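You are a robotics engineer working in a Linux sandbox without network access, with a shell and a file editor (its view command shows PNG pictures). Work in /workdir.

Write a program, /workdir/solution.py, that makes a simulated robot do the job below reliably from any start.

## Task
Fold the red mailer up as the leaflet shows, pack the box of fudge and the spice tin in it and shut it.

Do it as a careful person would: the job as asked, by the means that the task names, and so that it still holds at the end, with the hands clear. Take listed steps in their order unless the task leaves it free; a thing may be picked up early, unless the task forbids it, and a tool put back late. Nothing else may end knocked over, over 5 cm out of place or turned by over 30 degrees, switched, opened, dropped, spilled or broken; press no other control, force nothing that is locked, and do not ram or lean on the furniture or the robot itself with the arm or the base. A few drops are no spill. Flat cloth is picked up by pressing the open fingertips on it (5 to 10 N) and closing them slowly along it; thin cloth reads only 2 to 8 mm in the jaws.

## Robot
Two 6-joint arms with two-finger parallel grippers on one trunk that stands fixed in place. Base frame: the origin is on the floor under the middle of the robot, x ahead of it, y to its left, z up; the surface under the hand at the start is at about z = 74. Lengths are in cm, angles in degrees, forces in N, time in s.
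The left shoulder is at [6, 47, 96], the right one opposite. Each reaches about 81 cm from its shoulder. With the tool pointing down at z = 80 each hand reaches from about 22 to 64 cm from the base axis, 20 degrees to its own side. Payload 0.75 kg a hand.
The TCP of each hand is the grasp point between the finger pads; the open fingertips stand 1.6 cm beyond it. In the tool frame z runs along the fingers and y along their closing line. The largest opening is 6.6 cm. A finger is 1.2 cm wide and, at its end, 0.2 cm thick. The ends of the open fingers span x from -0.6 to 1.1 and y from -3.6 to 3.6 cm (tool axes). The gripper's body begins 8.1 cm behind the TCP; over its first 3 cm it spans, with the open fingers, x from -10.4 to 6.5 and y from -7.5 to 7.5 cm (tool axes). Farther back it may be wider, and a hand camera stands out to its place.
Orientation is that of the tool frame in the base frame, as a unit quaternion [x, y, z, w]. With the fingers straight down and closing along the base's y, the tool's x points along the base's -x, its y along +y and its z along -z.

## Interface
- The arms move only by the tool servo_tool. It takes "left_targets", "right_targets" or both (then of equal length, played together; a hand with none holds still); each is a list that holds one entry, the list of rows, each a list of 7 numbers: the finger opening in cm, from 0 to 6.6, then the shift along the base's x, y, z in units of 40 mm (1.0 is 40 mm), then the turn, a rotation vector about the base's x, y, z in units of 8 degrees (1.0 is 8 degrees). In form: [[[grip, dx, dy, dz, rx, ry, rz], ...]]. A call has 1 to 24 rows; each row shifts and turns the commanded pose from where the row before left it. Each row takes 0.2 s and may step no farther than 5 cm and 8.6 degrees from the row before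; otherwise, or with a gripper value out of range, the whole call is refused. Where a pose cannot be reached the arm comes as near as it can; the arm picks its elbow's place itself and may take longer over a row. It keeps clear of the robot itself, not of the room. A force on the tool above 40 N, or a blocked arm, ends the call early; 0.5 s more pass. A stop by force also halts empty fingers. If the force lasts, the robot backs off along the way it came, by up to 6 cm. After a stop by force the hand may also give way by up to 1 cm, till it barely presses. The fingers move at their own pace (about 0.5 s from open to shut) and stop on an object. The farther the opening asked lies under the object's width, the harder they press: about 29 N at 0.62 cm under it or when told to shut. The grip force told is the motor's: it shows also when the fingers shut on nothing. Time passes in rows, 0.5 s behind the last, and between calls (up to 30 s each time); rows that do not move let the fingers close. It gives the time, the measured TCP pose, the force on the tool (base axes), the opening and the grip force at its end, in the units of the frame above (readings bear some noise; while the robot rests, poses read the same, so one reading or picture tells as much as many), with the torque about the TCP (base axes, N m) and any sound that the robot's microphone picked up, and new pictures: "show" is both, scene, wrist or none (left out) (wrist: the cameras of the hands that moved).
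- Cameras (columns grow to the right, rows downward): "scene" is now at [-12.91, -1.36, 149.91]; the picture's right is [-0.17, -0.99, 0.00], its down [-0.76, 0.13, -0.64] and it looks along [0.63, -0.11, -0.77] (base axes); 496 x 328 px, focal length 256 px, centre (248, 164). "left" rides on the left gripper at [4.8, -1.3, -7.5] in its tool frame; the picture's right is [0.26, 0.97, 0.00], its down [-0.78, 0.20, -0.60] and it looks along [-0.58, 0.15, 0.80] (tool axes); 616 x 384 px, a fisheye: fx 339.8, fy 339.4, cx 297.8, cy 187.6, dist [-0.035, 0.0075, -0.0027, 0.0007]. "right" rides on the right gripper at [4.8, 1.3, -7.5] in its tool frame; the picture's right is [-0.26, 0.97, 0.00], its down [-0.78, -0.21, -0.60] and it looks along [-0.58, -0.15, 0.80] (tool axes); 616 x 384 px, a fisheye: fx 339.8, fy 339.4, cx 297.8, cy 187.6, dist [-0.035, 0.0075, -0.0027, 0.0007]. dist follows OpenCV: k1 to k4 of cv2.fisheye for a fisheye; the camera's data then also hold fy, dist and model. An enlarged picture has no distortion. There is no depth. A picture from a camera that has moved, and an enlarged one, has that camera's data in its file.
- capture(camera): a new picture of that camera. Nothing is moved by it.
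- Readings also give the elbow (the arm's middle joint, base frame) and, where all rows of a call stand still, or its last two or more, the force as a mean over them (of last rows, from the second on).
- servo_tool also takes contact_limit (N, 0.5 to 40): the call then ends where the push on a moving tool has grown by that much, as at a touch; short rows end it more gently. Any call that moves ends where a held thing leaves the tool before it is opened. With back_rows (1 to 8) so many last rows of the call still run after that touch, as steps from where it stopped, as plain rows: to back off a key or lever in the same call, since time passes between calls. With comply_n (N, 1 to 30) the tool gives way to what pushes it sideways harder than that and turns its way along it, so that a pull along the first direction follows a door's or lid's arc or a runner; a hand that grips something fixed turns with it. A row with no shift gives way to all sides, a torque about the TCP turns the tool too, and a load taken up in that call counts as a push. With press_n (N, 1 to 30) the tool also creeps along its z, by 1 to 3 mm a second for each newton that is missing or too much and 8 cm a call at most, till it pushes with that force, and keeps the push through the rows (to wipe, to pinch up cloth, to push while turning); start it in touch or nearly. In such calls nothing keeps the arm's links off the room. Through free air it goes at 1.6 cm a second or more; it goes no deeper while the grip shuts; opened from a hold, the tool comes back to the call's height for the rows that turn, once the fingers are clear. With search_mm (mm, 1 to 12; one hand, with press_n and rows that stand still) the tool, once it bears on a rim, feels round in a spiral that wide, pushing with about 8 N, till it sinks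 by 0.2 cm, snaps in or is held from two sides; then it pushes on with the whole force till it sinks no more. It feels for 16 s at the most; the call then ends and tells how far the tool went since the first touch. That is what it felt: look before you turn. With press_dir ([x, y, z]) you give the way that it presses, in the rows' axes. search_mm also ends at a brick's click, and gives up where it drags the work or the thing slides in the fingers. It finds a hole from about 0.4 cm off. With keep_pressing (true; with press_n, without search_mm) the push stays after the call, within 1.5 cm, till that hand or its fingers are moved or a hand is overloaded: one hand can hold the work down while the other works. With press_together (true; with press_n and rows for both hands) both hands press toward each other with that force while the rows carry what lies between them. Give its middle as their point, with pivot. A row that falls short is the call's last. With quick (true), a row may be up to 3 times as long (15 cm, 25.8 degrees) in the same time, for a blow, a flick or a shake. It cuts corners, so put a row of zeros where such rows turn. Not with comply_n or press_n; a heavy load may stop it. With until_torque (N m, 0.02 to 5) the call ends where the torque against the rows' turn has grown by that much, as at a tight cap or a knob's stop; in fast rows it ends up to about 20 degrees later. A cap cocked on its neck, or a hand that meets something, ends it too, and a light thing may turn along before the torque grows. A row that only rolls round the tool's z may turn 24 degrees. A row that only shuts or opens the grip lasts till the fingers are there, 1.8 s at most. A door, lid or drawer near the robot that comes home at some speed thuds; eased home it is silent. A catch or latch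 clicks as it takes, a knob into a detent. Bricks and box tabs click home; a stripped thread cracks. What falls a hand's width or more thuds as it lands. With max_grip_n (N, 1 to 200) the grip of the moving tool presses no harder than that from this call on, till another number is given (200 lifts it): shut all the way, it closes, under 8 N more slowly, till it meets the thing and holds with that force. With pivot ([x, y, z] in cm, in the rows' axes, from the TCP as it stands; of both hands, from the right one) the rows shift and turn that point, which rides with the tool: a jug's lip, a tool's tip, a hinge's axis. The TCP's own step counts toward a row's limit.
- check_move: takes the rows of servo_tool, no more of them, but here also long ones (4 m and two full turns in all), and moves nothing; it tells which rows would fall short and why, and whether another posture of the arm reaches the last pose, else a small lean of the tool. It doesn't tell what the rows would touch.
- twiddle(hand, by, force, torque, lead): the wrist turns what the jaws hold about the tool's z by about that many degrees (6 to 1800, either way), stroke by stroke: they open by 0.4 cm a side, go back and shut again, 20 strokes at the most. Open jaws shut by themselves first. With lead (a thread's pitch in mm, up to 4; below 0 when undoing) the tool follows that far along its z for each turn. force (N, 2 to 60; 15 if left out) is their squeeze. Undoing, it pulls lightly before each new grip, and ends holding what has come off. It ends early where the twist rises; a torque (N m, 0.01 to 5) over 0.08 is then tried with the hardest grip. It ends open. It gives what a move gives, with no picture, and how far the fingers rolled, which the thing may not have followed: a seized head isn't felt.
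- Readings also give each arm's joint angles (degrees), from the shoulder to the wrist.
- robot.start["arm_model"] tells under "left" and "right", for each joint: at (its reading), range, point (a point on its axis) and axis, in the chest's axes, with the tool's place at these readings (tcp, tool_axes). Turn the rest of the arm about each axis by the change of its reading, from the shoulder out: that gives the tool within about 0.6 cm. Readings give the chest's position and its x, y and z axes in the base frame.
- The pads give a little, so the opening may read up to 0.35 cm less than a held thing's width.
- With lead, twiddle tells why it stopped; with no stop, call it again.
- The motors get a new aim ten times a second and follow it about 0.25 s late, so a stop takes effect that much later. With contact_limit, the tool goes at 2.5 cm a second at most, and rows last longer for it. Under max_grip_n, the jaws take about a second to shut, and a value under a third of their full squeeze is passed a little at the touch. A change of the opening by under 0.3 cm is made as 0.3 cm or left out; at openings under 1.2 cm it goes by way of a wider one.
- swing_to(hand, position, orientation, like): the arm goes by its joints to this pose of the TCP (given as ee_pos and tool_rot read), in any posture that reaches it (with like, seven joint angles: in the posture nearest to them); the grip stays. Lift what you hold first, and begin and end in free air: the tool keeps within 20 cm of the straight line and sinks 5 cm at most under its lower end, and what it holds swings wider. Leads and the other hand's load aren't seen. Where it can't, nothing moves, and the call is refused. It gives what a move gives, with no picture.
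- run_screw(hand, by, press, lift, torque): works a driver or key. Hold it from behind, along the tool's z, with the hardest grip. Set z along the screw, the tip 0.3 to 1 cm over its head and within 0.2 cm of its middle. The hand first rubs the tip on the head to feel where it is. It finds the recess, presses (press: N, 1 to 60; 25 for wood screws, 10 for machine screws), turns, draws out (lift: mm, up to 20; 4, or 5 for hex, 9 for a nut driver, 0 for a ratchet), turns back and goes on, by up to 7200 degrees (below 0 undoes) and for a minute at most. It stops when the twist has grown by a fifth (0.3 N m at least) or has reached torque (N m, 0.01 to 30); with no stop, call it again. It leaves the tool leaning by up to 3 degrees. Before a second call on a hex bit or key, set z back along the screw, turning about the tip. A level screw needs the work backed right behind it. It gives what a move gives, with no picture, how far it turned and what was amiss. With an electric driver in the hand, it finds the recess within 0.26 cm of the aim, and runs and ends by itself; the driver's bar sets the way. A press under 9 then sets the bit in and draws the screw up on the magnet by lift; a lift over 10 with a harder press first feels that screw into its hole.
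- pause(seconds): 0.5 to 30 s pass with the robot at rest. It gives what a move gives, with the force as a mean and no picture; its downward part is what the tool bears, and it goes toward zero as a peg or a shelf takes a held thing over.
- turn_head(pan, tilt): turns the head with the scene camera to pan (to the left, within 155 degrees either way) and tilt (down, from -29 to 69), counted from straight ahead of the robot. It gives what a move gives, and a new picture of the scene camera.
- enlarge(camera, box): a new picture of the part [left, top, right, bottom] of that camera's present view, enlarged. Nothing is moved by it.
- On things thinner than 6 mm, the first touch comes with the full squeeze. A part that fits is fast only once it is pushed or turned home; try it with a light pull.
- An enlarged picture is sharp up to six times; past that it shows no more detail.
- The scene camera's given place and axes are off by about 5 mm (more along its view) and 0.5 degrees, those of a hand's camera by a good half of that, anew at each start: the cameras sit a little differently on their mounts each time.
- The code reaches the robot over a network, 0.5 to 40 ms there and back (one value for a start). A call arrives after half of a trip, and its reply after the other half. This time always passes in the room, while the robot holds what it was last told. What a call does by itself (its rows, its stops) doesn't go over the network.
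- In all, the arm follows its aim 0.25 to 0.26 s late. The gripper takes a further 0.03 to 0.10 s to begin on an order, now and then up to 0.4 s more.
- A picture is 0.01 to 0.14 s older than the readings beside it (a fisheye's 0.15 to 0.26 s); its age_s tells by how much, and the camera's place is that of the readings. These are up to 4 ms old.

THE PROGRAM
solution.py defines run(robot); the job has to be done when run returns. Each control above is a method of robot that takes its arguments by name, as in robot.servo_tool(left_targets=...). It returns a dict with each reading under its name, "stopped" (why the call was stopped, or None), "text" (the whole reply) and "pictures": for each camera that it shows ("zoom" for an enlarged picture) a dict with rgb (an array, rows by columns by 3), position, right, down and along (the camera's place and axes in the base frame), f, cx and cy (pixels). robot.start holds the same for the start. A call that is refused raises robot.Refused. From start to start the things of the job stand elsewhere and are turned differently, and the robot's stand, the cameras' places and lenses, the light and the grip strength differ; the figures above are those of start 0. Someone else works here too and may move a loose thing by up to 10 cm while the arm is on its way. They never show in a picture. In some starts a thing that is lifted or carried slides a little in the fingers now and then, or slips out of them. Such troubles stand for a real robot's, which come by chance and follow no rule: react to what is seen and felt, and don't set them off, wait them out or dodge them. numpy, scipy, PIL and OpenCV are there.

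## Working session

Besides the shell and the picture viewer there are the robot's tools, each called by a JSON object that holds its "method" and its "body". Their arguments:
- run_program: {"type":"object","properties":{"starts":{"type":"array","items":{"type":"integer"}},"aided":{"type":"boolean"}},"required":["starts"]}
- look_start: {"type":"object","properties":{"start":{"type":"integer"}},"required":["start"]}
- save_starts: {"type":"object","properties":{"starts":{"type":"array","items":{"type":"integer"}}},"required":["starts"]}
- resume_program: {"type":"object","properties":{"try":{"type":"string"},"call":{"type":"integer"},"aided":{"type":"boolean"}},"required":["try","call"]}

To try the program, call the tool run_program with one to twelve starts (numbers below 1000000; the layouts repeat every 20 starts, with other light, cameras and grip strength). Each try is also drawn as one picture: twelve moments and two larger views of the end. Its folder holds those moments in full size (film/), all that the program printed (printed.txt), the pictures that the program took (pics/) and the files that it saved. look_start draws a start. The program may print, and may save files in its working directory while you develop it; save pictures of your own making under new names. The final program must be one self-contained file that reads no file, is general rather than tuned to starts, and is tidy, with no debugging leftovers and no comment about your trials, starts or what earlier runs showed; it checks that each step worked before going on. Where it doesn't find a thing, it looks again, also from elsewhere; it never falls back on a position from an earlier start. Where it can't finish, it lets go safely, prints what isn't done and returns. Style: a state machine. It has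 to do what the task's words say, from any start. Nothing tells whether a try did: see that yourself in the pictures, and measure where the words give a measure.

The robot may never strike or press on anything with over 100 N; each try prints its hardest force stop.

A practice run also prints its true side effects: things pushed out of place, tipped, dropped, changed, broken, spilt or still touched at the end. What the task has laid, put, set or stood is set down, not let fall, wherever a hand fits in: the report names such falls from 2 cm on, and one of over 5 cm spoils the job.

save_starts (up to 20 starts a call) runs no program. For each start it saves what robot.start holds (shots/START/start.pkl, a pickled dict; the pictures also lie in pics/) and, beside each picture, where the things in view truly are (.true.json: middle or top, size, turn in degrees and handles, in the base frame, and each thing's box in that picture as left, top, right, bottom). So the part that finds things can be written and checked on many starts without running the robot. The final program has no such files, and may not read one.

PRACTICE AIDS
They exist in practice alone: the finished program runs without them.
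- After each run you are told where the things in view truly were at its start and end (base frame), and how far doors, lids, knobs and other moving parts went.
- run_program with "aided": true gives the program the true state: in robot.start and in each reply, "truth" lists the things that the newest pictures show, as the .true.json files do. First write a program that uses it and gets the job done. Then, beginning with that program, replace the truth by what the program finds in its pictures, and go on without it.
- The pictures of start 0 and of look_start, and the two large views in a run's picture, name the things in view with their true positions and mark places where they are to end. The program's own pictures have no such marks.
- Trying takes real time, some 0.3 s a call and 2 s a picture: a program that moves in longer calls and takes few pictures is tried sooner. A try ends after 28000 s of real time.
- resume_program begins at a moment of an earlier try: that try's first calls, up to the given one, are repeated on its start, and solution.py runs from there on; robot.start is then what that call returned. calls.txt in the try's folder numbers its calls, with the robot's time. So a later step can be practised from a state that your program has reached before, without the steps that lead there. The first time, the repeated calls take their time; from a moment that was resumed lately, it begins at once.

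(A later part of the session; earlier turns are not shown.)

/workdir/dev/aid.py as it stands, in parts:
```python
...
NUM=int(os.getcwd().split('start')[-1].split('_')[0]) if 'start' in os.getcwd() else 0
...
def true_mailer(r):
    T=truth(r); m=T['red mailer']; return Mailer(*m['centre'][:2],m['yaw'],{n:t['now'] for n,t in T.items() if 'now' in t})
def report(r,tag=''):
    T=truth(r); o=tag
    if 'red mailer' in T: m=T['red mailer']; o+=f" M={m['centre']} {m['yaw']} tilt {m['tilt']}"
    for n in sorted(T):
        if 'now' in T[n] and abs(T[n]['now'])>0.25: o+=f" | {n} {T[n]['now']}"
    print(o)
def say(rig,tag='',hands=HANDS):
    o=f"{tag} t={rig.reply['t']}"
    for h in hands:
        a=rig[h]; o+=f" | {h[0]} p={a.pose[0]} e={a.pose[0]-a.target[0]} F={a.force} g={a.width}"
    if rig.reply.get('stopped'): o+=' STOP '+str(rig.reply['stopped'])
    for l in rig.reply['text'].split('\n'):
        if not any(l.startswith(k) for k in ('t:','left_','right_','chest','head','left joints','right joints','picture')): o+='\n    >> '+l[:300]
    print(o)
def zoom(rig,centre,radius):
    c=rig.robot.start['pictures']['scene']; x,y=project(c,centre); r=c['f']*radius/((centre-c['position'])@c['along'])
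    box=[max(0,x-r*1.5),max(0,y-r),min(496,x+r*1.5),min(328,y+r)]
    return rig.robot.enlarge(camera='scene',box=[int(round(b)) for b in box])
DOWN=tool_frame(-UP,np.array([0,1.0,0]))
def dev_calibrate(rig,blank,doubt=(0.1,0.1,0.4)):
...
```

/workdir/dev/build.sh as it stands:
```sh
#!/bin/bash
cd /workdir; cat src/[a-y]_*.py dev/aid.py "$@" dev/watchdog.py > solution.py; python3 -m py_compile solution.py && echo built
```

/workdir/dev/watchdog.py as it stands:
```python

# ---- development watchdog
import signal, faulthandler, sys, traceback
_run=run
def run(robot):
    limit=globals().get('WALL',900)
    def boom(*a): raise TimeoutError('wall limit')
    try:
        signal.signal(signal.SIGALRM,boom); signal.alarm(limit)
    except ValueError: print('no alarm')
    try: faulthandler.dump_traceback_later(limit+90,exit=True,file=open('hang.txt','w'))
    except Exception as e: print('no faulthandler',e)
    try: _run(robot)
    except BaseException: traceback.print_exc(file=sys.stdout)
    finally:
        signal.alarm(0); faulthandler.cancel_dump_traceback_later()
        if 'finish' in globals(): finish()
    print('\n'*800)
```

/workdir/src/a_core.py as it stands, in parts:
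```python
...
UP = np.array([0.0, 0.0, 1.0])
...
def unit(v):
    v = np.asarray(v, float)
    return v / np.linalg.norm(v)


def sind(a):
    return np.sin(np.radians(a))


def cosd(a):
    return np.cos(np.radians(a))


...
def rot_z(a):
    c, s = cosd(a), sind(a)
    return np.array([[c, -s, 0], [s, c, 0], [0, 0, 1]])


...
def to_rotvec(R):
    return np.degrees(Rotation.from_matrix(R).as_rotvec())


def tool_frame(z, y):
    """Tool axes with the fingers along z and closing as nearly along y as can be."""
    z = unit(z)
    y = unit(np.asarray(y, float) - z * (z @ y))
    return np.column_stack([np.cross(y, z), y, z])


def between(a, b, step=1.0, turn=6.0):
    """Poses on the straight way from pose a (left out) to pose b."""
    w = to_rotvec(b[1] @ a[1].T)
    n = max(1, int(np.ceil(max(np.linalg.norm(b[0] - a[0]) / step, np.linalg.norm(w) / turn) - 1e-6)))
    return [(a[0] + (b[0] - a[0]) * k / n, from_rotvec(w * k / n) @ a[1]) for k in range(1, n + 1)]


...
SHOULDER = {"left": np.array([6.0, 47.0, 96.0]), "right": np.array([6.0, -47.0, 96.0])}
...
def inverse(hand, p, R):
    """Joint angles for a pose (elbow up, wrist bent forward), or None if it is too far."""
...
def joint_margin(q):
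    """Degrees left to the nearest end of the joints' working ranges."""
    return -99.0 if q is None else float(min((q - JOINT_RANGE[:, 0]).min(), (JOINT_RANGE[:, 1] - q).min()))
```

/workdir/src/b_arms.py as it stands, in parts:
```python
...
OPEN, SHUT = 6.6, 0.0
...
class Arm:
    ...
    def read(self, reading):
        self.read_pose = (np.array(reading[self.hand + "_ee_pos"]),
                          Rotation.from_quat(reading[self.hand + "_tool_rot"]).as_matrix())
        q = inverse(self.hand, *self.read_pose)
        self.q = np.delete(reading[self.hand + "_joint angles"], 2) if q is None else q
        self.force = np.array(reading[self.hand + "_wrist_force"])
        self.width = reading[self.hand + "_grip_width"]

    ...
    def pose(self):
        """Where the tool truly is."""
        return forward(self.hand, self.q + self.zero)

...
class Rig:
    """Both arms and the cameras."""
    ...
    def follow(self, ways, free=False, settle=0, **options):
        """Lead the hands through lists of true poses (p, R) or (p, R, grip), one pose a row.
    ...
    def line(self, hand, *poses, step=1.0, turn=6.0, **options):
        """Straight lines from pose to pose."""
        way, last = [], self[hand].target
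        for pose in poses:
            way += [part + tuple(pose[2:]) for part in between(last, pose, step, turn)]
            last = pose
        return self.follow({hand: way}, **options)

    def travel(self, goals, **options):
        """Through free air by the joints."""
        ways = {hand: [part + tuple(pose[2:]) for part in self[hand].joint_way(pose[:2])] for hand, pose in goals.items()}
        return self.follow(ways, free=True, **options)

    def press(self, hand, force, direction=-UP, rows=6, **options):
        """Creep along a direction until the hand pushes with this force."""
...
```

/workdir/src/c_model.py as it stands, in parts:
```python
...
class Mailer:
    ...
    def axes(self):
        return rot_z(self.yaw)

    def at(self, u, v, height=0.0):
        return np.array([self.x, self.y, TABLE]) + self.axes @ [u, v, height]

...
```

{"method": "run_program", "body": {"starts": [18,38,58,78], "aided": true}}

```text
start 18: the program ran to its end; ended at 106 s after 53 calls; force stops 0; side effects: gift mailer right back ear is still touched; picture: runs/010_start18/film.png
truly, at the start (base frame, cm): red mailer middle [34.2, 13.7, 74.1], turned -103.0 degrees; box of fudge middle [38.4, -12.9, 74.9], turned -23.0 degrees; red mailer inside top [34.6, 13.6, 74.3], turned -103.0 degrees; spice tin middle [53.7, -12.4, 74.9], turned 63.0 degrees; red mailer right inner wall middle [29.8, -5.0, 74.1], turned to 0.0 degrees (shut 90.0, open 0.0); red mailer right wall top middle [30.6, -1.6, 74.1], turned to 0.0 degrees (shut 90.0, open 0.0); red mailer right outer wall middle [31.5, 1.9, 74.1], turned to -0.0 degrees (shut 90.0, open 0.0); red mailer right back ear middle [40.0, 1.1, 74.1], turned to 0.0 degrees (shut 90.0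, open 0.0); red mailer right lid wing middle [48.6, -0.1, 74.1], turned to 0.0 degrees (shut 90.0, open 0.0); red mailer right front ear middle [23.5, 5.0, 74.1], turned to -0.0 degrees (shut 90.0, open 0.0); red mailer front wall middle [25.9, 15.6, 74.1], turned to -0.0 degrees (shut 90.0, open 0.0); red mailer back wall middle [42.7, 11.7, 74.1], turned to -0.0 degrees (shut 90.0, open 0.0); red mailer left outer wall middle [37.0, 25.4, 74.1], turned to -0.0 degrees (shut 90.0, open 0.0); red mailer left front ear middle [28.5, 26.2, 74.1], turned to -0.0 degrees (shut 90.0, open 0.0); red mailer lid middle [50.9, 9.7, 74.1], turned to -0.0 degrees (shut 90.0, open 0.0); red mailer left back ear middle [45.0, 22.3, 74.1], turned to 0.0 degrees (shut 90.0, open 0.0)
truly, at the end (base frame, cm): red mailer middle [34.6, 14.4, 74.2], turned -103.0 degrees; box of fudge middle [38.4, -12.9, 74.9], turned -23.0 degrees; red mailer inside top [35.0, 14.3, 74.3], turned -103.0 degrees; red mailer right back ear middle [40.4, 1.8, 74.1], turned to -0.0 degrees (shut 90.0, open 0.0); red mailer left back ear middle [45.4, 22.7, 75.2], turned to 26.2 degrees (shut 90.0, open 0.0); red mailer right outer wall middle [31.8, 2.6, 74.2], turned to 0.6 degrees (shut 90.0, open 0.0); red mailer right lid wing middle [49.0, 0.6, 74.2], turned to 1.3 degrees (shut 90.0, open 0.0); red mailer back wall middle [43.1, 12.4, 74.1], turned to 0.0 degrees (shut 90.0, open 0.0); red mailer right wall top middle [31.0, -0.9, 74.2], turned to 0.0 degrees (shut 90.0, open 0.0); red mailer left outer wall middle [37.4, 26.1, 74.2], turned to 0.0 degrees (shut 90.0, open 0.0); red mailer left lid wing middle [53.6, 20.2, 74.2], turned to 0.0 degrees (shut 90.0, open 0.0); red mailer left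 wall top middle [38.3, 29.6, 74.2], turned to -0.0 degrees (shut 90.0, open 0.0); red mailer right inner wall middle [30.2, -4.3, 74.3], turned to 0.0 degrees (shut 90.0, open 0.0); red mailer lid middle [51.3, 10.4, 74.1], turned to 0.0 degrees (shut 90.0, open 0.0); red mailer left inner wall middle [39.1, 33.1, 74.2], turned to -0.0 degrees (shut 90.0, open 0.0); red mailer right front ear middle [23.8, 5.7, 74.2], turned to 1.3 degrees (shut 90.0, open 0.0)
truly, parts that move: red mailer right inner wall turns from 90 (shut) to 0 (open) degrees: 0 at the start, 0 to 0 on the way, 0 at the end; red mailer right wall top turns from 90 (shut) to 0 (open) degrees: 0 at the start, 0 to 0 on the way, 0 at the end; red mailer right outer wall turns from 90 (shut) to 0 (open) degrees: -0 at the start, -0 to 2.4 on the way, 0.6 at the end; red mailer right back ear turns from 90 (shut) to 0 (open) degrees: 0 at the start, 0 to 2.3 on the way, -0 at the end; red mailer right lid wing turns from 90 (shut) to 0 (open) degrees: 0 at the start, 0 to 2.2 on the way, 1.3 at the end; red mailer right front ear turns from 90 (shut) to 0 (open) degrees: -0 at the start, -0 to 2.1 on the way, 1.3 at the end; red mailer front wall turns from 90 (shut) to 0 (open) degrees: -0 at the start, -0 to -0 on the way, -0 at the end; red mailer back wall turns from 90 (shut) to 0 (open) degrees: -0 at the start, -0.1 to -0 on the way, 0 at the end
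14.3, 74.4] -103.0 tilt 1 | back ear L 65.8 | back ear R 1.4 | outer R 1.5 | wing R 1.3
lift 70 t=77.3 | l p=[43.64 18.76 80.06] e=[-0.28  0.15 -0.29] F=[-0.1  0.8 -2.6] g=6.6
[-10.18   7.69   4.04]
 M=[34.6, 14.3, 74.5] -103.0 tilt 2 | back ear L 72.8 | back ear R 2.0 | outer R 2.1 | wing R 1.9
released from 70 M=[34.6, 14.3, 74.2] -103.0 tilt 0 | back ear L 35.1 | outer R 0.7 | wing R 1.2
SET 70 35.1 [34.6, 14.3, 74.2] -103.0
flattened M=[34.6, 14.3, 74.2] -103.0 tilt 0 | back ear L 16.7 | outer R 0.7 | wing R 1.2
near t=87.2 | l p=[44.89 22.88 77.18] e=[0. 0. 0.] F=[1.2 0.  1.6] g=6.6
[-14.47   7.97   1.14]
down t=88.8 | l p=[45.   22.6  76.23] e=[ 0.11 -0.12  0.36] F=[-4.5  4.7  8. ] g=6.6
[-14.21   8.16   0.19]
edge t=90.5 | l p=[45.04 22.13 76.22] e=[0.46 0.72 0.25] F=[-3.3  8.3  8.4] g=6.6
[-13.78   8.29   0.2 ]
lift 30 t=93.2 | l p=[44.42 21.03 78.11] e=[-0.02  0.21 -0.31] F=[ 0.9  1.  -2. ] g=6.6
[-12.56   7.95   2.07]
 M=[34.6, 14.3, 74.2] -103.0 tilt 0 | back ear L 42.3 | outer R 0.7 | wing R 1.2
lift 60 t=96.0 | l p=[44.12 19.5  79.7 ] e=[ 0.05  0.27 -0.36] F=[-0.2  0.9 -2.2] g=6.6
[-11.     8.01   3.67]
 M=[34.6, 14.3, 74.4] -103.0 tilt 1 | back ear L 64.1 | back ear R 1.3 | outer R 1.3 | wing R 1.2
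lift 90 t=98.7 | l p=[43.66 17.32 80.57] e=[ 0.1   0.27 -0.08] F=[-2.2  2.3  0.4] g=6.6
[-8.76  8.05  4.52]
 M=[34.6, 14.3, 74.5] -103.0 tilt 2 | back ear L 95.8 | back ear R 2.3 | front ear R 2.1 | outer R 2.4 | wing R 2.2
released from 90 M=[34.6, 14.4, 74.2] -103.0 tilt 0 | back ear L 48.2 | front ear R 1.3 | outer R 0.6 | wing R 1.3
SET 90 48.2 [34.6, 14.4, 74.2] -103.0
flattened M=[34.6, 14.4, 74.2] -103.0 tilt 0 | back ear L 26.2 | outer R 0.6 | wing R 1.3

start 38: the program ran to its end; ended at 108 s after 53 calls; force stops 0; side effects: gift mailer right back ear is still touched; picture: runs/010_start38/film.png
truly, at the start (base frame, cm): red mailer middle [34.2, 13.6, 74.1], turned -103.0 degrees; box of fudge middle [38.4, -13.0, 74.9], turned -23.0 degrees; red mailer inside top [34.6, 13.6, 74.3], turned -103.0 degrees; spice tin middle [53.7, -12.4, 74.9], turned 63.0 degrees; red mailer right inner wall middle [29.8, -5.0, 74.1], turned to 0.0 degrees (shut 90.0, open 0.0); red mailer right wall top middle [30.6, -1.6, 74.1], turned to 0.0 degrees (shut 90.0, open 0.0); red mailer right back ear middle [40.0, 1.1, 74.1], turned to 0.0 degrees (shut 90.0, open 0.0); red mailer left outer wall middle [37.0, 25.4, 74.1], turned to -0.0 degrees (shut 90.0, open 0.0); red mailer left back ear middle [45.0, 22.3, 74.1], turned to 0.0 degrees (shut 90.0, open 0.0); red mailer left wall top middle [37.9, 28.9, 74.1], turned to 0.0 degrees (shut 90.0, open 0.0); red mailer right lid wing middle [48.6, -0.1, 74.1], turned to 0.0 degrees (shut 90.0, open 0.0); red mailer right outer wall middle [31.5, 1.9, 74.1], turned to -0.0 degrees (shut 90.0, open 0.0); red mailer left front ear middle [28.5, 26.2, 74.1], turned to -0.0 degrees (shut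 90.0, open 0.0); red mailer back wall middle [42.7, 11.6, 74.1], turned to -0.0 degrees (shut 90.0, open 0.0); red mailer front wall middle [25.9, 15.6, 74.1], turned to -0.0 degrees (shut 90.0, open 0.0); red mailer left inner wall middle [38.7, 32.3, 74.1], turned to 0.0 degrees (shut 90.0, open 0.0)
truly, at the end (base frame, cm): red mailer middle [34.8, 14.4, 74.2], turned -104.0 degrees; box of fudge middle [38.4, -13.0, 74.9], turned -23.0 degrees; red mailer inside top [35.2, 14.3, 74.3], turned -104.0 degrees; red mailer right back ear middle [40.5, 1.8, 74.1], turned to -0.0 degrees (shut 90.0, open 0.0); red mailer left back ear middle [45.6, 22.7, 75.2], turned to 26.2 degrees (shut 90.0, open 0.0); red mailer right outer wall middle [31.9, 2.6, 74.2], turned to 0.6 degrees (shut 90.0, open 0.0); red mailer right lid wing middle [49.1, 0.5, 74.2], turned to 1.4 degrees (shut 90.0, open 0.0); red mailer back wall middle [43.2, 12.3, 74.1], turned to -0.0 degrees (shut 90.0, open 0.0); red mailer left outer wall middle [37.7, 26.1, 74.2], turned to 0.0 degrees (shut 90.0, open 0.0); red mailer right wall top middle [31.1, -0.9, 74.2], turned to 0.0 degrees (shut 90.0, open 0.0); red mailer left lid wing middle [53.9, 20.1, 74.2], turned to 0.1 degrees (shut 90.0, open 0.0); red mailer left wall top middle [38.6, 29.6, 74.2], turned to -0.0 degrees (shut 90.0, open 0.0); red mailer right inner wall middle [30.2, -4.3, 74.3], turned to 0.0 degrees (shut 90.0, open 0.0); red mailer lid middle [51.5, 10.3, 74.1], turned to 0.0 degrees (shut 90.0, open 0.0); red mailer left inner wall middle [39.4, 33.0, 74.2], turned to -0.0 degrees (shut 90.0, open 0.0); red mailer right front ear middle [24.0, 5.8, 74.2], turned to 1.4 degrees (shut 90.0, open 0.0)
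truly, parts that move: red mailer right inner wall turns from 90 (shut) to 0 (open) degrees: 0 at the start, 0 to 0 on the way, 0 at the end; red mailer right wall top turns from 90 (shut) to 0 (open) degrees: 0 at the start, 0 to 0 on the way, 0 at the end; red mailer right back ear turns from 90 (shut) to 0 (open) degrees: 0 at the start, 0 to 2.7 on the way, -0 at the end; red mailer left outer wall turns from 90 (shut) to 0 (open) degrees: -0 at the start, -0 to -0 on the way, 0 at the end; red mailer left back ear turns from 90 (shut) to 0 (open) degrees: 0 at the start, 0 to 99.1 on the way, 26.2 at the end; red mailer left wall top turns from 90 (shut) to 0 (open) degrees: 0 at the start, 0 to 0 on the way, -0 at the end; red mailer right lid wing turns from 90 (shut) to 0 (open) degrees: 0 at the start, 0 to 2.4 on the way, 1.4 at the end; red mailer right outer wall turns from 90 (shut) to 0 (open) degrees: -0 at the start, -0 to 2.7 on the way, 0.6 at the end
4.5] -104.0 tilt 2 | back ear L 65.9 | back ear R 1.9 | outer R 2.0 | wing R 1.8
lift 70 t=78.6 | l p=[43.99 18.47 79.85] e=[ 0.15  0.15 -0.13] F=[-0.8  1.9 -2.7] g=6.59
[-10.12   8.11   3.82]
 M=[34.7, 14.3, 74.5] -104.0 tilt 2 | back ear L 72.8 | back ear R 2.3 | outer R 2.3 | wing R 2.1
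released from 70 M=[34.8, 14.3, 74.2] -104.0 tilt 0 | back ear L 35.1 | outer R 0.7 | wing R 1.2
SET 70 35.1 [34.8, 14.3, 74.2] -104.0
flattened M=[34.8, 14.3, 74.2] -104.0 tilt 0 | back ear L 20.4 | outer R 0.7 | wing R 1.2
near t=88.6 | l p=[44.98 22.56 77.24] e=[0. 0. 0.] F=[-3.1  1.7  0.9] g=6.59
[-14.33   8.14   1.2 ]
down t=90.1 | l p=[44.98 22.62 76.23] e=[0.14 0.05 0.36] F=[-2.8  4.4 16.1] g=6.59
[-14.38   8.14   0.19]
edge t=92.1 | l p=[45.02 21.6  76.22] e=[0.58 0.74 0.24] F=[-1.   9.   8.6] g=6.59
[-13.41   8.36   0.19]
lift 30 t=94.8 | l p=[44.3  20.43 77.81] e=[-0.01  0.09 -0.4 ] F=[-1.3  0.2 -2. ] g=6.59
[-12.1    7.96   1.78]
 M=[34.8, 14.3, 74.2] -104.0 tilt 0 | back ear L 47.2 | back ear R 0.3 | outer R 0.6 | wing R 1.2
lift 60 t=97.5 | l p=[43.96 18.98 79.33] e=[-0.01  0.1  -0.38] F=[ 0.4  1.1 -2.6] g=6.59
[-10.62   7.95   3.3 ]
 M=[34.8, 14.3, 74.4] -104.0 tilt 2 | back ear L 66.9 | back ear R 1.6 | outer R 1.7 | wing R 1.5
lift 90 t=100.3 | l p=[43.59 17.08 80.11] e=[ 0.09  0.17 -0.14] F=[-2.4  2.1  0.3] g=6.59
[-8.68  8.05  4.08]
 M=[34.8, 14.3, 74.6] -104.0 tilt 3 | back ear L 99.1 | back ear R 2.7 | outer R 2.7 | wing R 2.4
released from 90 M=[34.8, 14.4, 74.2] -104.0 tilt 0 | back ear L 50.1 | front ear R 1.4 | outer R 0.6 | wing R 1.4
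SET 90 50.1 [34.8, 14.4, 74.2] -104.0
flattened M=[34.8, 14.4, 74.2] -104.0 tilt 0 | back ear L 26.2 | outer R 0.6 | wing R 1.4

start 58: the program ran to its end; ended at 110 s after 54 calls; force stops 0; side effects: gift mailer right back ear is still touched; picture: runs/010_start58/film.png
truly, at the start (base frame, cm): red mailer middle [34.2, 13.7, 74.1], turned -103.0 degrees; box of fudge middle [38.4, -12.9, 74.9], turned -23.0 degrees; red mailer inside top [34.6, 13.6, 74.3], turned -103.0 degrees; spice tin middle [53.7, -12.4, 74.9], turned 63.0 degrees; red mailer front wall middle [25.9, 15.6, 74.1], turned to -0.0 degrees (shut 90.0, open 0.0); red mailer back wall middle [42.7, 11.7, 74.1], turned to -0.0 degrees (shut 90.0, open 0.0); red mailer right outer wall middle [31.5, 1.9, 74.1], turned to -0.0 degrees (shut 90.0, open 0.0); red mailer left outer wall middle [37.0, 25.4, 74.1], turned to -0.0 degrees (shut 90.0, open 0.0); red mailer right front ear middle [23.5, 5.0, 74.1], turned to -0.0 degrees (shut 90.0, open 0.0); red mailer left front ear middle [28.5, 26.2, 74.1], turned to -0.0 degrees (shut 90.0, open 0.0); red mailer right back ear middle [40.0, 1.1, 74.1], turned to 0.0 degrees (shut 90.0, open 0.0); red mailer left back ear middle [45.0, 22.3, 74.1], turned to 0.0 degrees (shut 90.0, open 0.0); red mailer right wall top middle [30.6, -1.6, 74.1], turned to 0.0 degrees (shut 90.0, open 0.0); red mailer left wall top middle [37.9, 28.9, 74.1], turned to 0.0 degrees (shut 90.0, open 0.0); red mailer lid middle [50.9, 9.7, 74.1], turned to -0.0 degrees (shut 90.0, open 0.0); red mailer right inner wall middle [29.8, -5.0, 74.1], turned to 0.0 degrees (shut 90.0, open 0.0)
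truly, at the end (base frame, cm): red mailer middle [34.6, 14.3, 74.2], turned -103.0 degrees; box of fudge middle [38.4, -12.9, 74.9], turned -23.0 degrees; red mailer inside top [35.0, 14.2, 74.3], turned -103.0 degrees; red mailer right back ear middle [40.5, 1.8, 74.1], turned to -0.0 degrees (shut 90.0, open 0.0); red mailer left back ear middle [45.3, 22.8, 75.0], turned to 20.8 degrees (shut 90.0, open 0.0); red mailer right lid wing middle [49.0, 0.6, 74.2], turned to 1.3 degrees (shut 90.0, open 0.0); red mailer right outer wall middle [31.9, 2.5, 74.2], turned to 0.7 degrees (shut 90.0, open 0.0); red mailer back wall middle [43.1, 12.4, 74.1], turned to 0.0 degrees (shut 90.0, open 0.0); red mailer left outer wall middle [37.4, 26.1, 74.2], turned to 0.0 degrees (shut 90.0, open 0.0); red mailer right wall top middle [31.1, -1.0, 74.2], turned to 0.0 degrees (shut 90.0, open 0.0); red mailer left lid wing middle [53.6, 20.3, 74.2], turned to 0.1 degrees (shut 90.0, open 0.0); red mailer left wall top middle [38.2, 29.6, 74.2], turned to 0.0 degrees (shut 90.0, open 0.0); red mailer lid middle [51.3, 10.5, 74.1], turned to 0.0 degrees (shut 90.0, open 0.0); red mailer right inner wall middle [30.3, -4.4, 74.3], turned to 0.0 degrees (shut 90.0, open 0.0); red mailer left inner wall middle [39.0, 33.0, 74.2], turned to 0.1 degrees (shut 90.0, open 0.0); red mailer right front ear middle [23.9, 5.6, 74.2], turned to 1.3 degrees (shut 90.0, open 0.0)
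truly, parts that move: red mailer front wall turns from 90 (shut) to 0 (open) degrees: -0 at the start, -0 to -0 on the way, -0 at the end; red mailer back wall turns from 90 (shut) to 0 (open) degrees: -0 at the start, -0.1 to -0 on the way, 0 at the end; red mailer right outer wall turns from 90 (shut) to 0 (open) degrees: -0 at the start, -0 to 2.1 on the way, 0.7 at the end; red mailer left outer wall turns from 90 (shut) to 0 (open) degrees: -0 at the start, -0 to 0.1 on the way, 0 at the end; red mailer right front ear turns from 90 (shut) to 0 (open) degrees: -0 at the start, -0 to 1.4 on the way, 1.3 at the end; red mailer left front ear turns from 90 (shut) to 0 (open) degrees: -0 at the start, -0 to -0 on the way, -0 at the end; red mailer right back ear turns from 90 (shut) to 0 (open) degrees: 0 at the start, 0 to 2 on the way, -0 at the end; red mailer left back ear turns from 90 (shut) to 0 (open) degrees: 0 at the start, 0 to 99.6 on the way, 20.8 at the end
34.6, 14.2, 74.4] -103.0 tilt 2 | back ear L 60.3 | back ear R 1.6 | outer R 1.6 | wing R 1.5
lift 70 t=82.0 | l p=[44.01 19.29 80.52] e=[-0.01  0.23 -0.42] F=[-0.3  1.  -1.8] g=6.59
[-10.33   7.92   3.91]
 M=[34.6, 14.2, 74.4] -103.0 tilt 2 | back ear L 70.2 | back ear R 1.6 | outer R 1.6 | wing R 1.5
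released from 70 M=[34.6, 14.3, 74.2] -103.0 tilt 0 | back ear L 33.4 | outer R 0.5 | wing R 1.1
SET 70 33.4 [34.6, 14.3, 74.2] -103.0
flattened M=[34.6, 14.3, 74.2] -103.0 tilt 0 | back ear L 18.6 | outer R 0.5 | wing R 1.1
near t=91.8 | l p=[45.01 23.19 77.69] e=[0. 0. 0.] F=[-2.8  1.4  1.6] g=6.59
[-14.33   8.03   1.05]
down t=93.2 | l p=[45.08 23.11 76.95] e=[ 0.09 -0.05  0.45] F=[-9.   5.3 11.3] g=6.59
[-14.27   8.11   0.31]
edge t=95.0 | l p=[45.22 22.6  76.92] e=[0.54 0.75 0.32] F=[-4.4 10.2 12.1] g=6.59
[-13.83   8.34   0.31]
lift 30 t=97.7 | l p=[44.48 21.26 78.69] e=[-0.06 -0.01 -0.32] F=[ 0.1  0.6 -2.1] g=6.59
[-12.34   7.94   2.06]
 M=[34.6, 14.3, 74.2] -103.0 tilt 0 | back ear L 41.4 | outer R 0.5 | wing R 1.1
lift 60 t=100.4 | l p=[44.14 19.72 80.3 ] e=[-0.02  0.05 -0.34] F=[ 1.4  0.8 -2.5] g=6.59
[-10.77   7.95   3.68]
 M=[34.6, 14.3, 74.3] -103.0 tilt 1 | back ear L 64.5 | back ear R 1.2 | outer R 1.2 | wing R 1.1
lift 90 t=103.2 | l p=[43.78 17.62 81.13] e=[ 0.13  0.13 -0.11] F=[-2.7  3.7 -0.5] g=6.59
[-8.65  8.09  4.51]
 M=[34.6, 14.3, 74.5] -103.0 tilt 2 | back ear L 99.6 | back ear R 2.0 | outer R 2.1 | wing R 1.9
released from 90 M=[34.6, 14.3, 74.2] -103.0 tilt 0 | back ear L 50.1 | front ear R 1.4 | outer R 0.7 | wing R 1.4
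SET 90 50.1 [34.6, 14.3, 74.2] -103.0
flattened M=[34.6, 14.3, 74.2] -103.0 tilt 0 | back ear L 20.8 | outer R 0.7 | wing R 1.3

start 78: the program ran to its end; ended at 109 s after 54 calls; force stops 0; side effects: gift mailer right back ear is still touched; picture: runs/010_start78/film.png
truly, at the start (base frame, cm): red mailer middle [34.2, 13.7, 74.1], turned -103.0 degrees; box of fudge middle [38.4, -12.9, 74.9], turned -23.0 degrees; red mailer inside top [34.6, 13.6, 74.3], turned -103.0 degrees; spice tin middle [53.7, -12.4, 74.9], turned 63.0 degrees; red mailer back wall middle [42.7, 11.7, 74.1], turned to -0.0 degrees (shut 90.0, open 0.0); red mailer left back ear middle [45.0, 22.3, 74.1], turned to 0.0 degrees (shut 90.0, open 0.0); red mailer left outer wall middle [37.0, 25.4, 74.1], turned to -0.0 degrees (shut 90.0, open 0.0); red mailer front wall middle [25.9, 15.6, 74.1], turned to -0.0 degrees (shut 90.0, open 0.0); red mailer left wall top middle [37.9, 28.9, 74.1], turned to 0.0 degrees (shut 90.0, open 0.0); red mailer left front ear middle [28.5, 26.2, 74.1], turned to -0.0 degrees (shut 90.0, open 0.0); red mailer lid middle [50.9, 9.7, 74.1], turned to -0.0 degrees (shut 90.0, open 0.0); red mailer left lid wing middle [53.3, 19.5, 74.1], turned to 0.0 degrees (shut 90.0, open 0.0); red mailer right back ear middle [40.0, 1.1, 74.1], turned to 0.0 degrees (shut 90.0, open 0.0); red mailer right outer wall middle [31.5, 1.9, 74.1], turned to -0.0 degrees (shut 90.0, open 0.0); red mailer left inner wall middle [38.7, 32.3, 74.1], turned to 0.0 degrees (shut 90.0, open 0.0); red mailer right front ear middle [23.5, 5.0, 74.1], turned to -0.0 degrees (shut 90.0, open 0.0)
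truly, at the end (base frame, cm): red mailer middle [34.9, 14.5, 74.2], turned -103.0 degrees; box of fudge middle [38.4, -12.9, 74.9], turned -23.0 degrees; red mailer inside top [35.2, 14.5, 74.3], turned -103.0 degrees; red mailer right back ear middle [40.7, 2.0, 74.1], turned to -0.0 degrees (shut 90.0, open 0.0); red mailer left back ear middle [45.6, 23.0, 75.1], turned to 23.7 degrees (shut 90.0, open 0.0); red mailer right outer wall middle [32.1, 2.8, 74.2], turned to 0.6 degrees (shut 90.0, open 0.0); red mailer right lid wing middle [49.3, 0.8, 74.2], turned to 1.4 degrees (shut 90.0, open 0.0); red mailer back wall middle [43.3, 12.6, 74.1], turned to 0.0 degrees (shut 90.0, open 0.0); red mailer left outer wall middle [37.6, 26.3, 74.2], turned to 0.1 degrees (shut 90.0, open 0.0); red mailer right wall top middle [31.3, -0.7, 74.2], turned to 0.0 degrees (shut 90.0, open 0.0); red mailer left lid wing middle [53.8, 20.5, 74.2], turned to 0.1 degrees (shut 90.0, open 0.0); red mailer left wall top middle [38.4, 29.8, 74.2], turned to -0.0 degrees (shut 90.0, open 0.0); red mailer right inner wall middle [30.5, -4.2, 74.3], turned to 0.0 degrees (shut 90.0, open 0.0); red mailer lid middle [51.6, 10.6, 74.1], turned to 0.0 degrees (shut 90.0, open 0.0); red mailer left inner wall middle [39.2, 33.3, 74.2], turned to -0.0 degrees (shut 90.0, open 0.0); red mailer right front ear middle [24.1, 5.9, 74.2], turned to 1.4 degrees (shut 90.0, open 0.0)
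truly, parts that move: red mailer back wall turns from 90 (shut) to 0 (open) degrees: -0 at the start, -0 to -0 on the way, 0 at the end; red mailer left back ear turns from 90 (shut) to 0 (open) degrees: 0 at the start, 0 to 99.4 on the way, 23.7 at the end; red mailer left outer wall turns from 90 (shut) to 0 (open) degrees: -0 at the start, -0 to 0.1 on the way, 0.1 at the end; red mailer front wall turns from 90 (shut) to 0 (open) degrees: -0 at the start, -0 to -0 on the way, -0 at the end; red mailer left wall top turns from 90 (shut) to 0 (open) degrees: 0 at the start, 0 to 0 on the way, -0 at the end; red mailer left front ear turns from 90 (shut) to 0 (open) degrees: -0 at the start, -0 to -0 on the way, -0 at the end; red mailer lid turns from 90 (shut) to 0 (open) degrees: -0 at the start, -0 to 0.1 on the way, 0 at the end; red mailer left lid wing turns from 90 (shut) to 0 (open) degrees: 0 at the start, 0 to 0.1 on the way, 0.1 at the end
4.5, 74.4] -103.0 tilt 2 | back ear L 65.3 | back ear R 1.8 | outer R 1.8 | wing R 1.7
lift 70 t=81.2 | l p=[44.07 18.89 80.33] e=[ 0.17  0.22 -0.26] F=[ 0.8  0.1 -3. ] g=6.6
[-10.44   8.11   4.31]
 M=[34.8, 14.5, 74.5] -103.0 tilt 2 | back ear L 73.1 | back ear R 2.2 | outer R 2.3 | wing R 2.1
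released from 70 M=[34.8, 14.5, 74.2] -103.0 tilt 0 | back ear L 35.5 | outer R 0.7 | wing R 1.2
SET 70 35.5 [34.8, 14.5, 74.2] -103.0
flattened M=[34.8, 14.5, 74.2] -103.0 tilt 0 | back ear L 19.3 | outer R 0.7 | wing R 1.2
near t=91.0 | l p=[44.79 22.77 76.99] e=[0. 0. 0.] F=[-0.9  0.4  1.7] g=6.6
[-14.37   7.93   0.95]
down t=92.3 | l p=[45.27 22.41 76.32] e=[ 0.41 -0.28  0.45] F=[-2.8  1.7  5.6] g=6.6
[-14.12   8.51   0.26]
edge t=93.8 | l p=[45.19 21.97 76.28] e=[0.59 0.36 0.31] F=[-2.   5.7  4.1] g=6.6
[-13.69   8.5    0.24]
lift 30 t=96.5 | l p=[44.64 21.02 78.36] e=[ 0.19  0.01 -0.19] F=[-0.5  0.1 -2.2] g=6.6
[-12.63   8.17   2.32]
 M=[34.8, 14.5, 74.2] -103.0 tilt 0 | back ear L 45.2 | outer R 0.7 | wing R 1.2
lift 60 t=99.2 | l p=[44.25 19.42 80.06] e=[ 0.19  0.1  -0.21] F=[ 0.3  1.7 -3.2] g=6.6
[-10.99   8.15   4.03]
 M=[34.8, 14.5, 74.4] -103.0 tilt 1 | back ear L 67.5 | back ear R 1.4 | outer R 1.5 | wing R 1.4
lift 90 t=101.9 | l p=[43.86 17.14 81.01] e=[0.35 0.11 0.11] F=[-2.4  3.8  0.6] g=6.6
[-8.67  8.3   4.97]
 M=[34.8, 14.5, 74.6] -103.0 tilt 3 | back ear L 99.4 | back ear R 2.6 | front ear R 2.3 | outer R 2.7 | wing R 2.4
released from 90 M=[34.8, 14.5, 74.2] -103.0 tilt 0 | back ear L 49.7 | front ear R 1.4 | outer R 0.6 | wing R 1.4
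SET 90 49.7 [34.8, 14.5, 74.2] -103.0
flattened M=[34.9, 14.5, 74.2] -103.0 tilt 0 | back ear L 23.7 | outer R 0.6 | wing R 1.4
```

```bash
cd /workdir; python3 - <<'E'
s=open('dev/watchdog.py').read()
s=s.replace("    limit=globals()","    real=sys.stdout; sys.stdout=open('log.txt','w',buffering=1)\n    limit=globals()").replace("    print('\\n'*800)","    sys.stdout.close(); sys.stdout=real")
open('dev/watchdog.py','w').write(s)
E
grep -v '^$' runs/010_start18/printed.txt | cut -c1-200 | head -48; for s in 38 58 78; do echo; grep -E 'calib|holder|M=|SET' runs/010_start$s/printed.txt | cut -c1-150 | sed 's/| back ear R.*//; s/| outer R.*//' | head -16; done
```

```text
calibrated {'left': np.int64(5), 'right': np.int64(4)} 1.0 [(array([ 0.53, -0.44,  0.42, -0.01, -0.76,  1.01]), array([ 0.14, -0.  , -0.27,  0.27,  0.21, -0.02])), (array([-0.12,  0.44, -0.54,  0.27, 
above t=17.5 | l p=[45.3  23.4  79.93] e=[0. 0. 0.] F=[-3.5  1.8  0.9] g=6.6 | r p=[40.3   2.32 79.96] e=[0. 0. 0.] F=[ 4.5  5.7 -0.9] g=0.0
near t=19.0 | r p=[39.94  2.59 76.71] e=[0. 0. 0.] F=[-1.  -1.3  1.4] g=0.0
hold t=20.7 | r p=[40.15  3.01 75.79] e=[0. 0. 0.] F=[-5.3 -9.  18. ] g=0.0
holder tip [8.56 7.91 0.26]
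near t=23.0 | l p=[44.84 22.51 77.08] e=[0. 0. 0.] F=[-3.   1.5  0.4] g=6.6
[-14.07   8.01   1.02]
down t=24.5 | l p=[44.99 22.76 76.23] e=[0.1  0.05 0.36] F=[-7.4  3.7 11.7] g=6.6
[-14.37   8.09   0.19]
edge t=26.3 | l p=[45.01 22.4  76.21] e=[0.43 0.99 0.24] F=[-2.4  8.3  7.7] g=6.6
[-14.03   8.14   0.2 ]
lift 15 t=28.0 | l p=[44.87 22.21 76.83] e=[ 0.33  0.95 -0.51] F=[ 2.7  5.2 -1.5] g=6.6
[-13.82   8.06   0.82]
 M=[34.5, 14.1, 74.2] -103.0 tilt 0 | back ear L 7.4
released from 15 M=[34.4, 14.1, 74.2] -103.0 tilt 0
SET 15 0.1 [34.4, 14.1, 74.2] -103.0
near t=33.2 | l p=[44.79 22.63 76.91] e=[0. 0. 0.] F=[ 1.1 -0.3  0.8] g=6.6
[-14.18   7.94   0.85]
down t=34.5 | l p=[44.9  22.63 76.22] e=[ 0.01 -0.08  0.35] F=[-5.6  2.6  8.9] g=6.6
[-14.22   8.02   0.17]
edge t=36.3 | l p=[45.03 22.35 76.19] e=[0.45 0.94 0.22] F=[-6.   8.5  8.6] g=6.6
[-13.99   8.13   0.18]
lift 15 t=38.0 | l p=[45.04 22.27 76.83] e=[ 0.5   1.01 -0.51] F=[ 3.2  4.9 -1.1] g=6.6
[-13.92   8.19   0.83]
 M=[34.5, 14.2, 74.2] -103.0 tilt 0 | back ear L 7.6
lift 30 t=39.8 | l p=[45.01 21.93 78.03] e=[ 0.56  1.11 -0.39] F=[ 1.5  8.  -1.3] g=6.6
[-13.58   8.26   2.03]
 M=[34.5, 14.2, 74.2] -103.0 tilt 0 | back ear L 21.7
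released from 30 M=[34.5, 14.2, 74.2] -103.0 tilt 0 | back ear L 4.7
SET 30 4.7 [34.5, 14.2, 74.2] -103.0
flattened M=[34.5, 14.2, 74.2] -103.0 tilt 0 | back ear L 4.7
near t=49.5 | l p=[44.9  22.77 77.01] e=[0. 0. 0.] F=[-0.2  0.1  1.1] g=6.6
[-14.36   8.     0.96]
down t=50.9 | l p=[45.1  22.58 76.26] e=[ 0.21 -0.13  0.39] F=[-5.9  2.6  7. ] g=6.6
[-14.21   8.26   0.2 ]
edge t=52.6 | l p=[45.02 22.3  76.21] e=[0.44 0.89 0.24] F=[-3.9  9.3  4.8] g=6.6
[-13.93   8.2    0.19]
lift 30 t=55.3 | l p=[44.86 21.66 78.31] e=[ 0.42  0.84 -0.11] F=[ 0.9  5.7 -0.7] g=6.6
[-13.29   8.21   2.3 ]
 M=[34.5, 14.2, 74.2] -103.0 tilt 0 | back ear L 30.5
lift 50 t=57.2 | l p=[44.59 20.17 79.47] e=[ 0.34  0.2  -0.04] F=[ 1.6  1.9 -2.3] g=6.6
[-11.77   8.32   3.45]
 M=[34.5, 14.2, 74.2] -103.0 tilt 0 | back ear L 56.0
released from 50 M=[34.5, 14.2, 74.2] -103.0 tilt 0 | back ear L 25.1 | outer R 0.5 | wing R 0.4
SET 50 25.1 [34.5, 14.2, 74.2] -103.0
flattened M=[34.5, 14.2, 74.2] -103.0 tilt 0 | back ear L 18.6 | outer R 0.5 | wing R 0.4
near t=67.2 | l p=[45.07 22.77 77.07] e=[0. 0. 0.] F=[0.4 0.4 1.1] g=6.6
[-14.39   8.18   1.02]

calibrated {'left': np.int64(5), 'right': np.int64(4)} 1.0 [(array([ 0.6 , -0.3 ,  0.1 , -0.03, -0.73,  0.69]), array([-0.33, -0.26,  0.32,  0.22, -0.
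holder tip [8.61 8.18 0.09]
 M=[34.6, 14.1, 74.2] -103.0 tilt 0 | back ear L 6.8
released from 15 M=[34.5, 14.1, 74.2] -103.0 tilt 0
SET 15 -0.0 [34.5, 14.1, 74.2] -103.0
 M=[34.6, 14.2, 74.2] -103.0 tilt 0 | back ear L 7.1
 M=[34.6, 14.2, 74.2] -103.0 tilt 0 | back ear L 19.3
released from 30 M=[34.6, 14.2, 74.2] -103.0 tilt 0 | back ear L 5.1
SET 30 5.1 [34.6, 14.2, 74.2] -103.0
flattened M=[34.6, 14.2, 74.2] -103.0 tilt 0 | back ear L 5.0
 M=[34.7, 14.2, 74.2] -104.0 tilt 0 | back ear L 28.8
 M=[34.7, 14.2, 74.2] -104.0 tilt 0 | back ear L 56.9 
released from 50 M=[34.7, 14.2, 74.2] -104.0 tilt 0 | back ear L 25.6 
SET 50 25.6 [34.7, 14.2, 74.2] -104.0
flattened M=[34.7, 14.2, 74.2] -104.0 tilt 0 | back ear L 17.6 
 M=[34.7, 14.2, 74.2] -104.0 tilt 1 | back ear L 45.3 

calibrated {'left': np.int64(5), 'right': np.int64(4)} 1.0 [(array([ 0.43, -0.46,  0.28, -0.15, -0.7 ,  0.9 ]), array([ 0.05, -0.14, -0.19,  0.21,  0.
holder tip [8.55 8.29 0.16]
 M=[34.5, 14.1, 74.2] -103.0 tilt 0 | back ear L 6.5
released from 15 M=[34.4, 14.1, 74.2] -103.0 tilt 0
SET 15 0.1 [34.4, 14.1, 74.2] -103.0
 M=[34.4, 14.1, 74.2] -103.0 tilt 0 | back ear L 7.2
 M=[34.5, 14.1, 74.2] -103.0 tilt 0 | back ear L 22.2
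released from 30 M=[34.5, 14.1, 74.2] -103.0 tilt 0 | back ear L 5.1
SET 30 5.1 [34.5, 14.1, 74.2] -103.0
flattened M=[34.5, 14.1, 74.2] -103.0 tilt 0 | back ear L 4.3
 M=[34.5, 14.2, 74.2] -103.0 tilt 0 | back ear L 34.9 
 M=[34.5, 14.2, 74.2] -103.0 tilt 0 | back ear L 52.9 
released from 50 M=[34.5, 14.2, 74.2] -103.0 tilt 0 | back ear L 23.3 
SET 50 23.3 [34.5, 14.2, 74.2] -103.0
flattened M=[34.5, 14.2, 74.2] -103.0 tilt 0 | back ear L 13.5 
 M=[34.5, 14.2, 74.3] -103.0 tilt 1 | back ear L 37.5 

calibrated {'left': np.int64(5), 'right': np.int64(4)} 1.0 [(array([ 0.58, -0.34,  0.12, -0.17, -0.71,  0.88]), array([ 0.1 ,  0.24, -0.11,  0.1 ,  0.
holder tip [8.24 8.27 0.11]
 M=[34.6, 14.3, 74.2] -103.0 tilt 0 | back ear L 9.4
released from 15 M=[34.6, 14.3, 74.2] -103.0 tilt 0
SET 15 -0.0 [34.6, 14.3, 74.2] -103.0
 M=[34.7, 14.4, 74.2] -103.0 tilt 0 | back ear L 9.8
 M=[34.7, 14.3, 74.2] -103.0 tilt 0 | back ear L 25.7
released from 30 M=[34.7, 14.3, 74.2] -103.0 tilt 0 | back ear L 7.2
SET 30 7.2 [34.7, 14.3, 74.2] -103.0
flattened M=[34.7, 14.4, 74.2] -103.0 tilt 0 | back ear L 5.8
 M=[34.7, 14.4, 74.2] -103.0 tilt 0 | back ear L 32.4
 M=[34.7, 14.4, 74.2] -103.0 tilt 0 | back ear L 56.0
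released from 50 M=[34.7, 14.4, 74.2] -103.0 tilt 0 | back ear L 25.1 
SET 50 25.1 [34.7, 14.4, 74.2] -103.0
flattened M=[34.7, 14.4, 74.2] -103.0 tilt 0 | back ear L 15.9 
 M=[34.8, 14.4, 74.2] -103.0 tilt 0 | back ear L 42.1 
```

```bash
cd /workdir; cat > dev/e9.py <<'E'

WALL=700
TIP=np.array([0.25,0,1.6]); PAD=np.array([0.25,3.3,1.6])
def holder(rig,h,m,u,v,axis):
    for lean in (10,20,30,40,48):
        away=unit(np.cross(axis,UP)); away*=np.sign(away@(SHOULDER[h]-m.at(u,v)))
        z=-UP*cosd(lean)-away*sind(lean)
        R=tool_frame(z,axis)
        if R[:,0]@away<0: R=tool_frame(z,-axis)
        if min(joint_margin(inverse(h,m.at(u,v,k)-R@TIP,R)) for k in (0,5))>4: break
    print('holder lean',lean,inverse(h,m.at(u,v,0)-R@TIP,R))
    rig.travel({h:(m.at(u,v,5)-R@TIP,R,OPEN)})
    rig.line(h,(m.at(u,v,0.9)-R@TIP,R),free=True)
    rig.press(h,15,keep_pressing=True); say(rig,'hold',[h])
def crease(rig,h,hinge,out,L,A,tilt=10,pre=0.5,rmin=None):
    R=tool_frame(-UP*cosd(tilt)-out*sind(tilt),out); tip=PAD
    if joint_margin(inverse(h,hinge,R))<joint_margin(inverse(h,hinge,R@rot_z(180))): R=R@rot_z(180); tip=PAD*[1,-1,1]
    P=lambda p:(p-R@tip,R)
    arc=lambda a,r: hinge+r*(out*cosd(a)+UP*sind(a))
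    rig.travel({h:(*P(arc(0,L+0.9)+4*UP),OPEN)})
    rig.line(h,P(arc(0,L+0.9)+0.7*UP),free=True)
    way=between(rig[h].target,P(arc(0,L+0.9)-0.25*UP),0.4)+between(P(arc(0,L+0.9)-0.25*UP),P(arc(0,L-pre)-0.2*UP),0.3)
    rig.follow({h:way}); say(rig,'edge',[h])
    rad=lambda a: np.interp(a,[0,35,80,180],[L-pre,L-pre,L-1.3,L-1.3])
    rig.follow({h:[P(arc(a,rad(a))) for a in [*np.arange(3,46,3),*np.arange(50,131,6)]]},show='wrist'); report(rig.reply,'at 130')
    for a in A:
        rig.line(h,P(arc(a,rad(a))),step=0.4,settle=2,show='wrist'); say(rig,f'at {a}',[h]); report(rig.reply)
    rig.follow({h:[P(arc(a,r)) for a,r in ((150,L-1.3),(130,L-1.0),(110,L-0.5),(90,L),(70,L+1),(60,L+3))]},free=True,settle=3,show='wrist'); report(rig.reply,'released')
def run(robot):
    rig=Rig(robot); m=dev_calibrate(rig,true_mailer(robot.start))
    U,V,Z=m.axes.T; L,Rr=rig['left'],rig['right']
    holder(rig,'right',m,7,7,V)
    crease(rig,'left',m.at(-8.48,8.3,0.14),-U,4.97,(150,165,175,182))
    r=robot.pause(seconds=5); report(zoom(rig,m.at(0,5),20),'later')
    rig.line('right',(Rr.pose[0]+4*UP,Rr.pose[1]),free=True); rig.travel({'right':(np.array([30,-25,92.]),DOWN)})
    m=true_mailer(zoom(rig,m.at(0,5),20)); U,V,Z=m.axes.T
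    # drag
    R=tool_frame(-UP,U if joint_margin(inverse('left',m.at(0,0),tool_frame(-UP,U)))>joint_margin(inverse('left',m.at(0,0),tool_frame(-UP,-U))) else -U)
    rig.line('left',(L.pose[0]+5*UP,L.pose[1]),free=True)
    rig.travel({'left':(m.at(0,0,6),R)}); rig.line('left',(m.at(0,0,2.5),R),free=True)
    rig.press('left',{5:4,13:7,14:10,0:7}.get(NUM%20,7)); say(rig,'pressed',['left']); report(zoom(rig,m.at(0,5),20),'before')
    p=L.pose[0]
    for d,a in (([0,4,0],0),([0,4,0],-15),([2,1,0],-15)):
        rig.line('left',(p+d,rot_z(a)@R),step=0.6,turn=3); say(rig,f'drag {d} {a}',['left']); print(L.pose[0]-p); report(zoom(rig,m.at(0,5),20))
    rig.line('left',(L.pose[0]+12*UP,L.pose[1]),free=True,step=3)
    # platform probing
    if NUM%20==14:
      for tilt in (0,8):
        R=tool_frame(-UP*cosd(tilt)+np.array([1,0,0])*sind(tilt),np.array([1.0,0,0]))
        if joint_margin(inverse('left',np.array([25,15,76.]),R))<0: R=R@rot_z(180)
        for x in (27,25,23,22,21,20,19,18):
            tip=np.array([x,15,74.05]); p=tip-R@(PAD*[1,-np.sign(R[0,1]),1])
            p0,R0=L.read_pose; up=p+[0,0,12]
            rows=[[6.6,*((up-p0)/4),*(to_rotvec(R@R0.T)/8)],[6.6,0,0,-3,0,0,0]]
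            r=robot.check_move(left_targets=[[[float(v) for v in row] for row in rows]]); print(tilt,x,r['text'][:300].replace('\n',' '))
E
dev/build.sh dev/e9.py
```

```text
built
```

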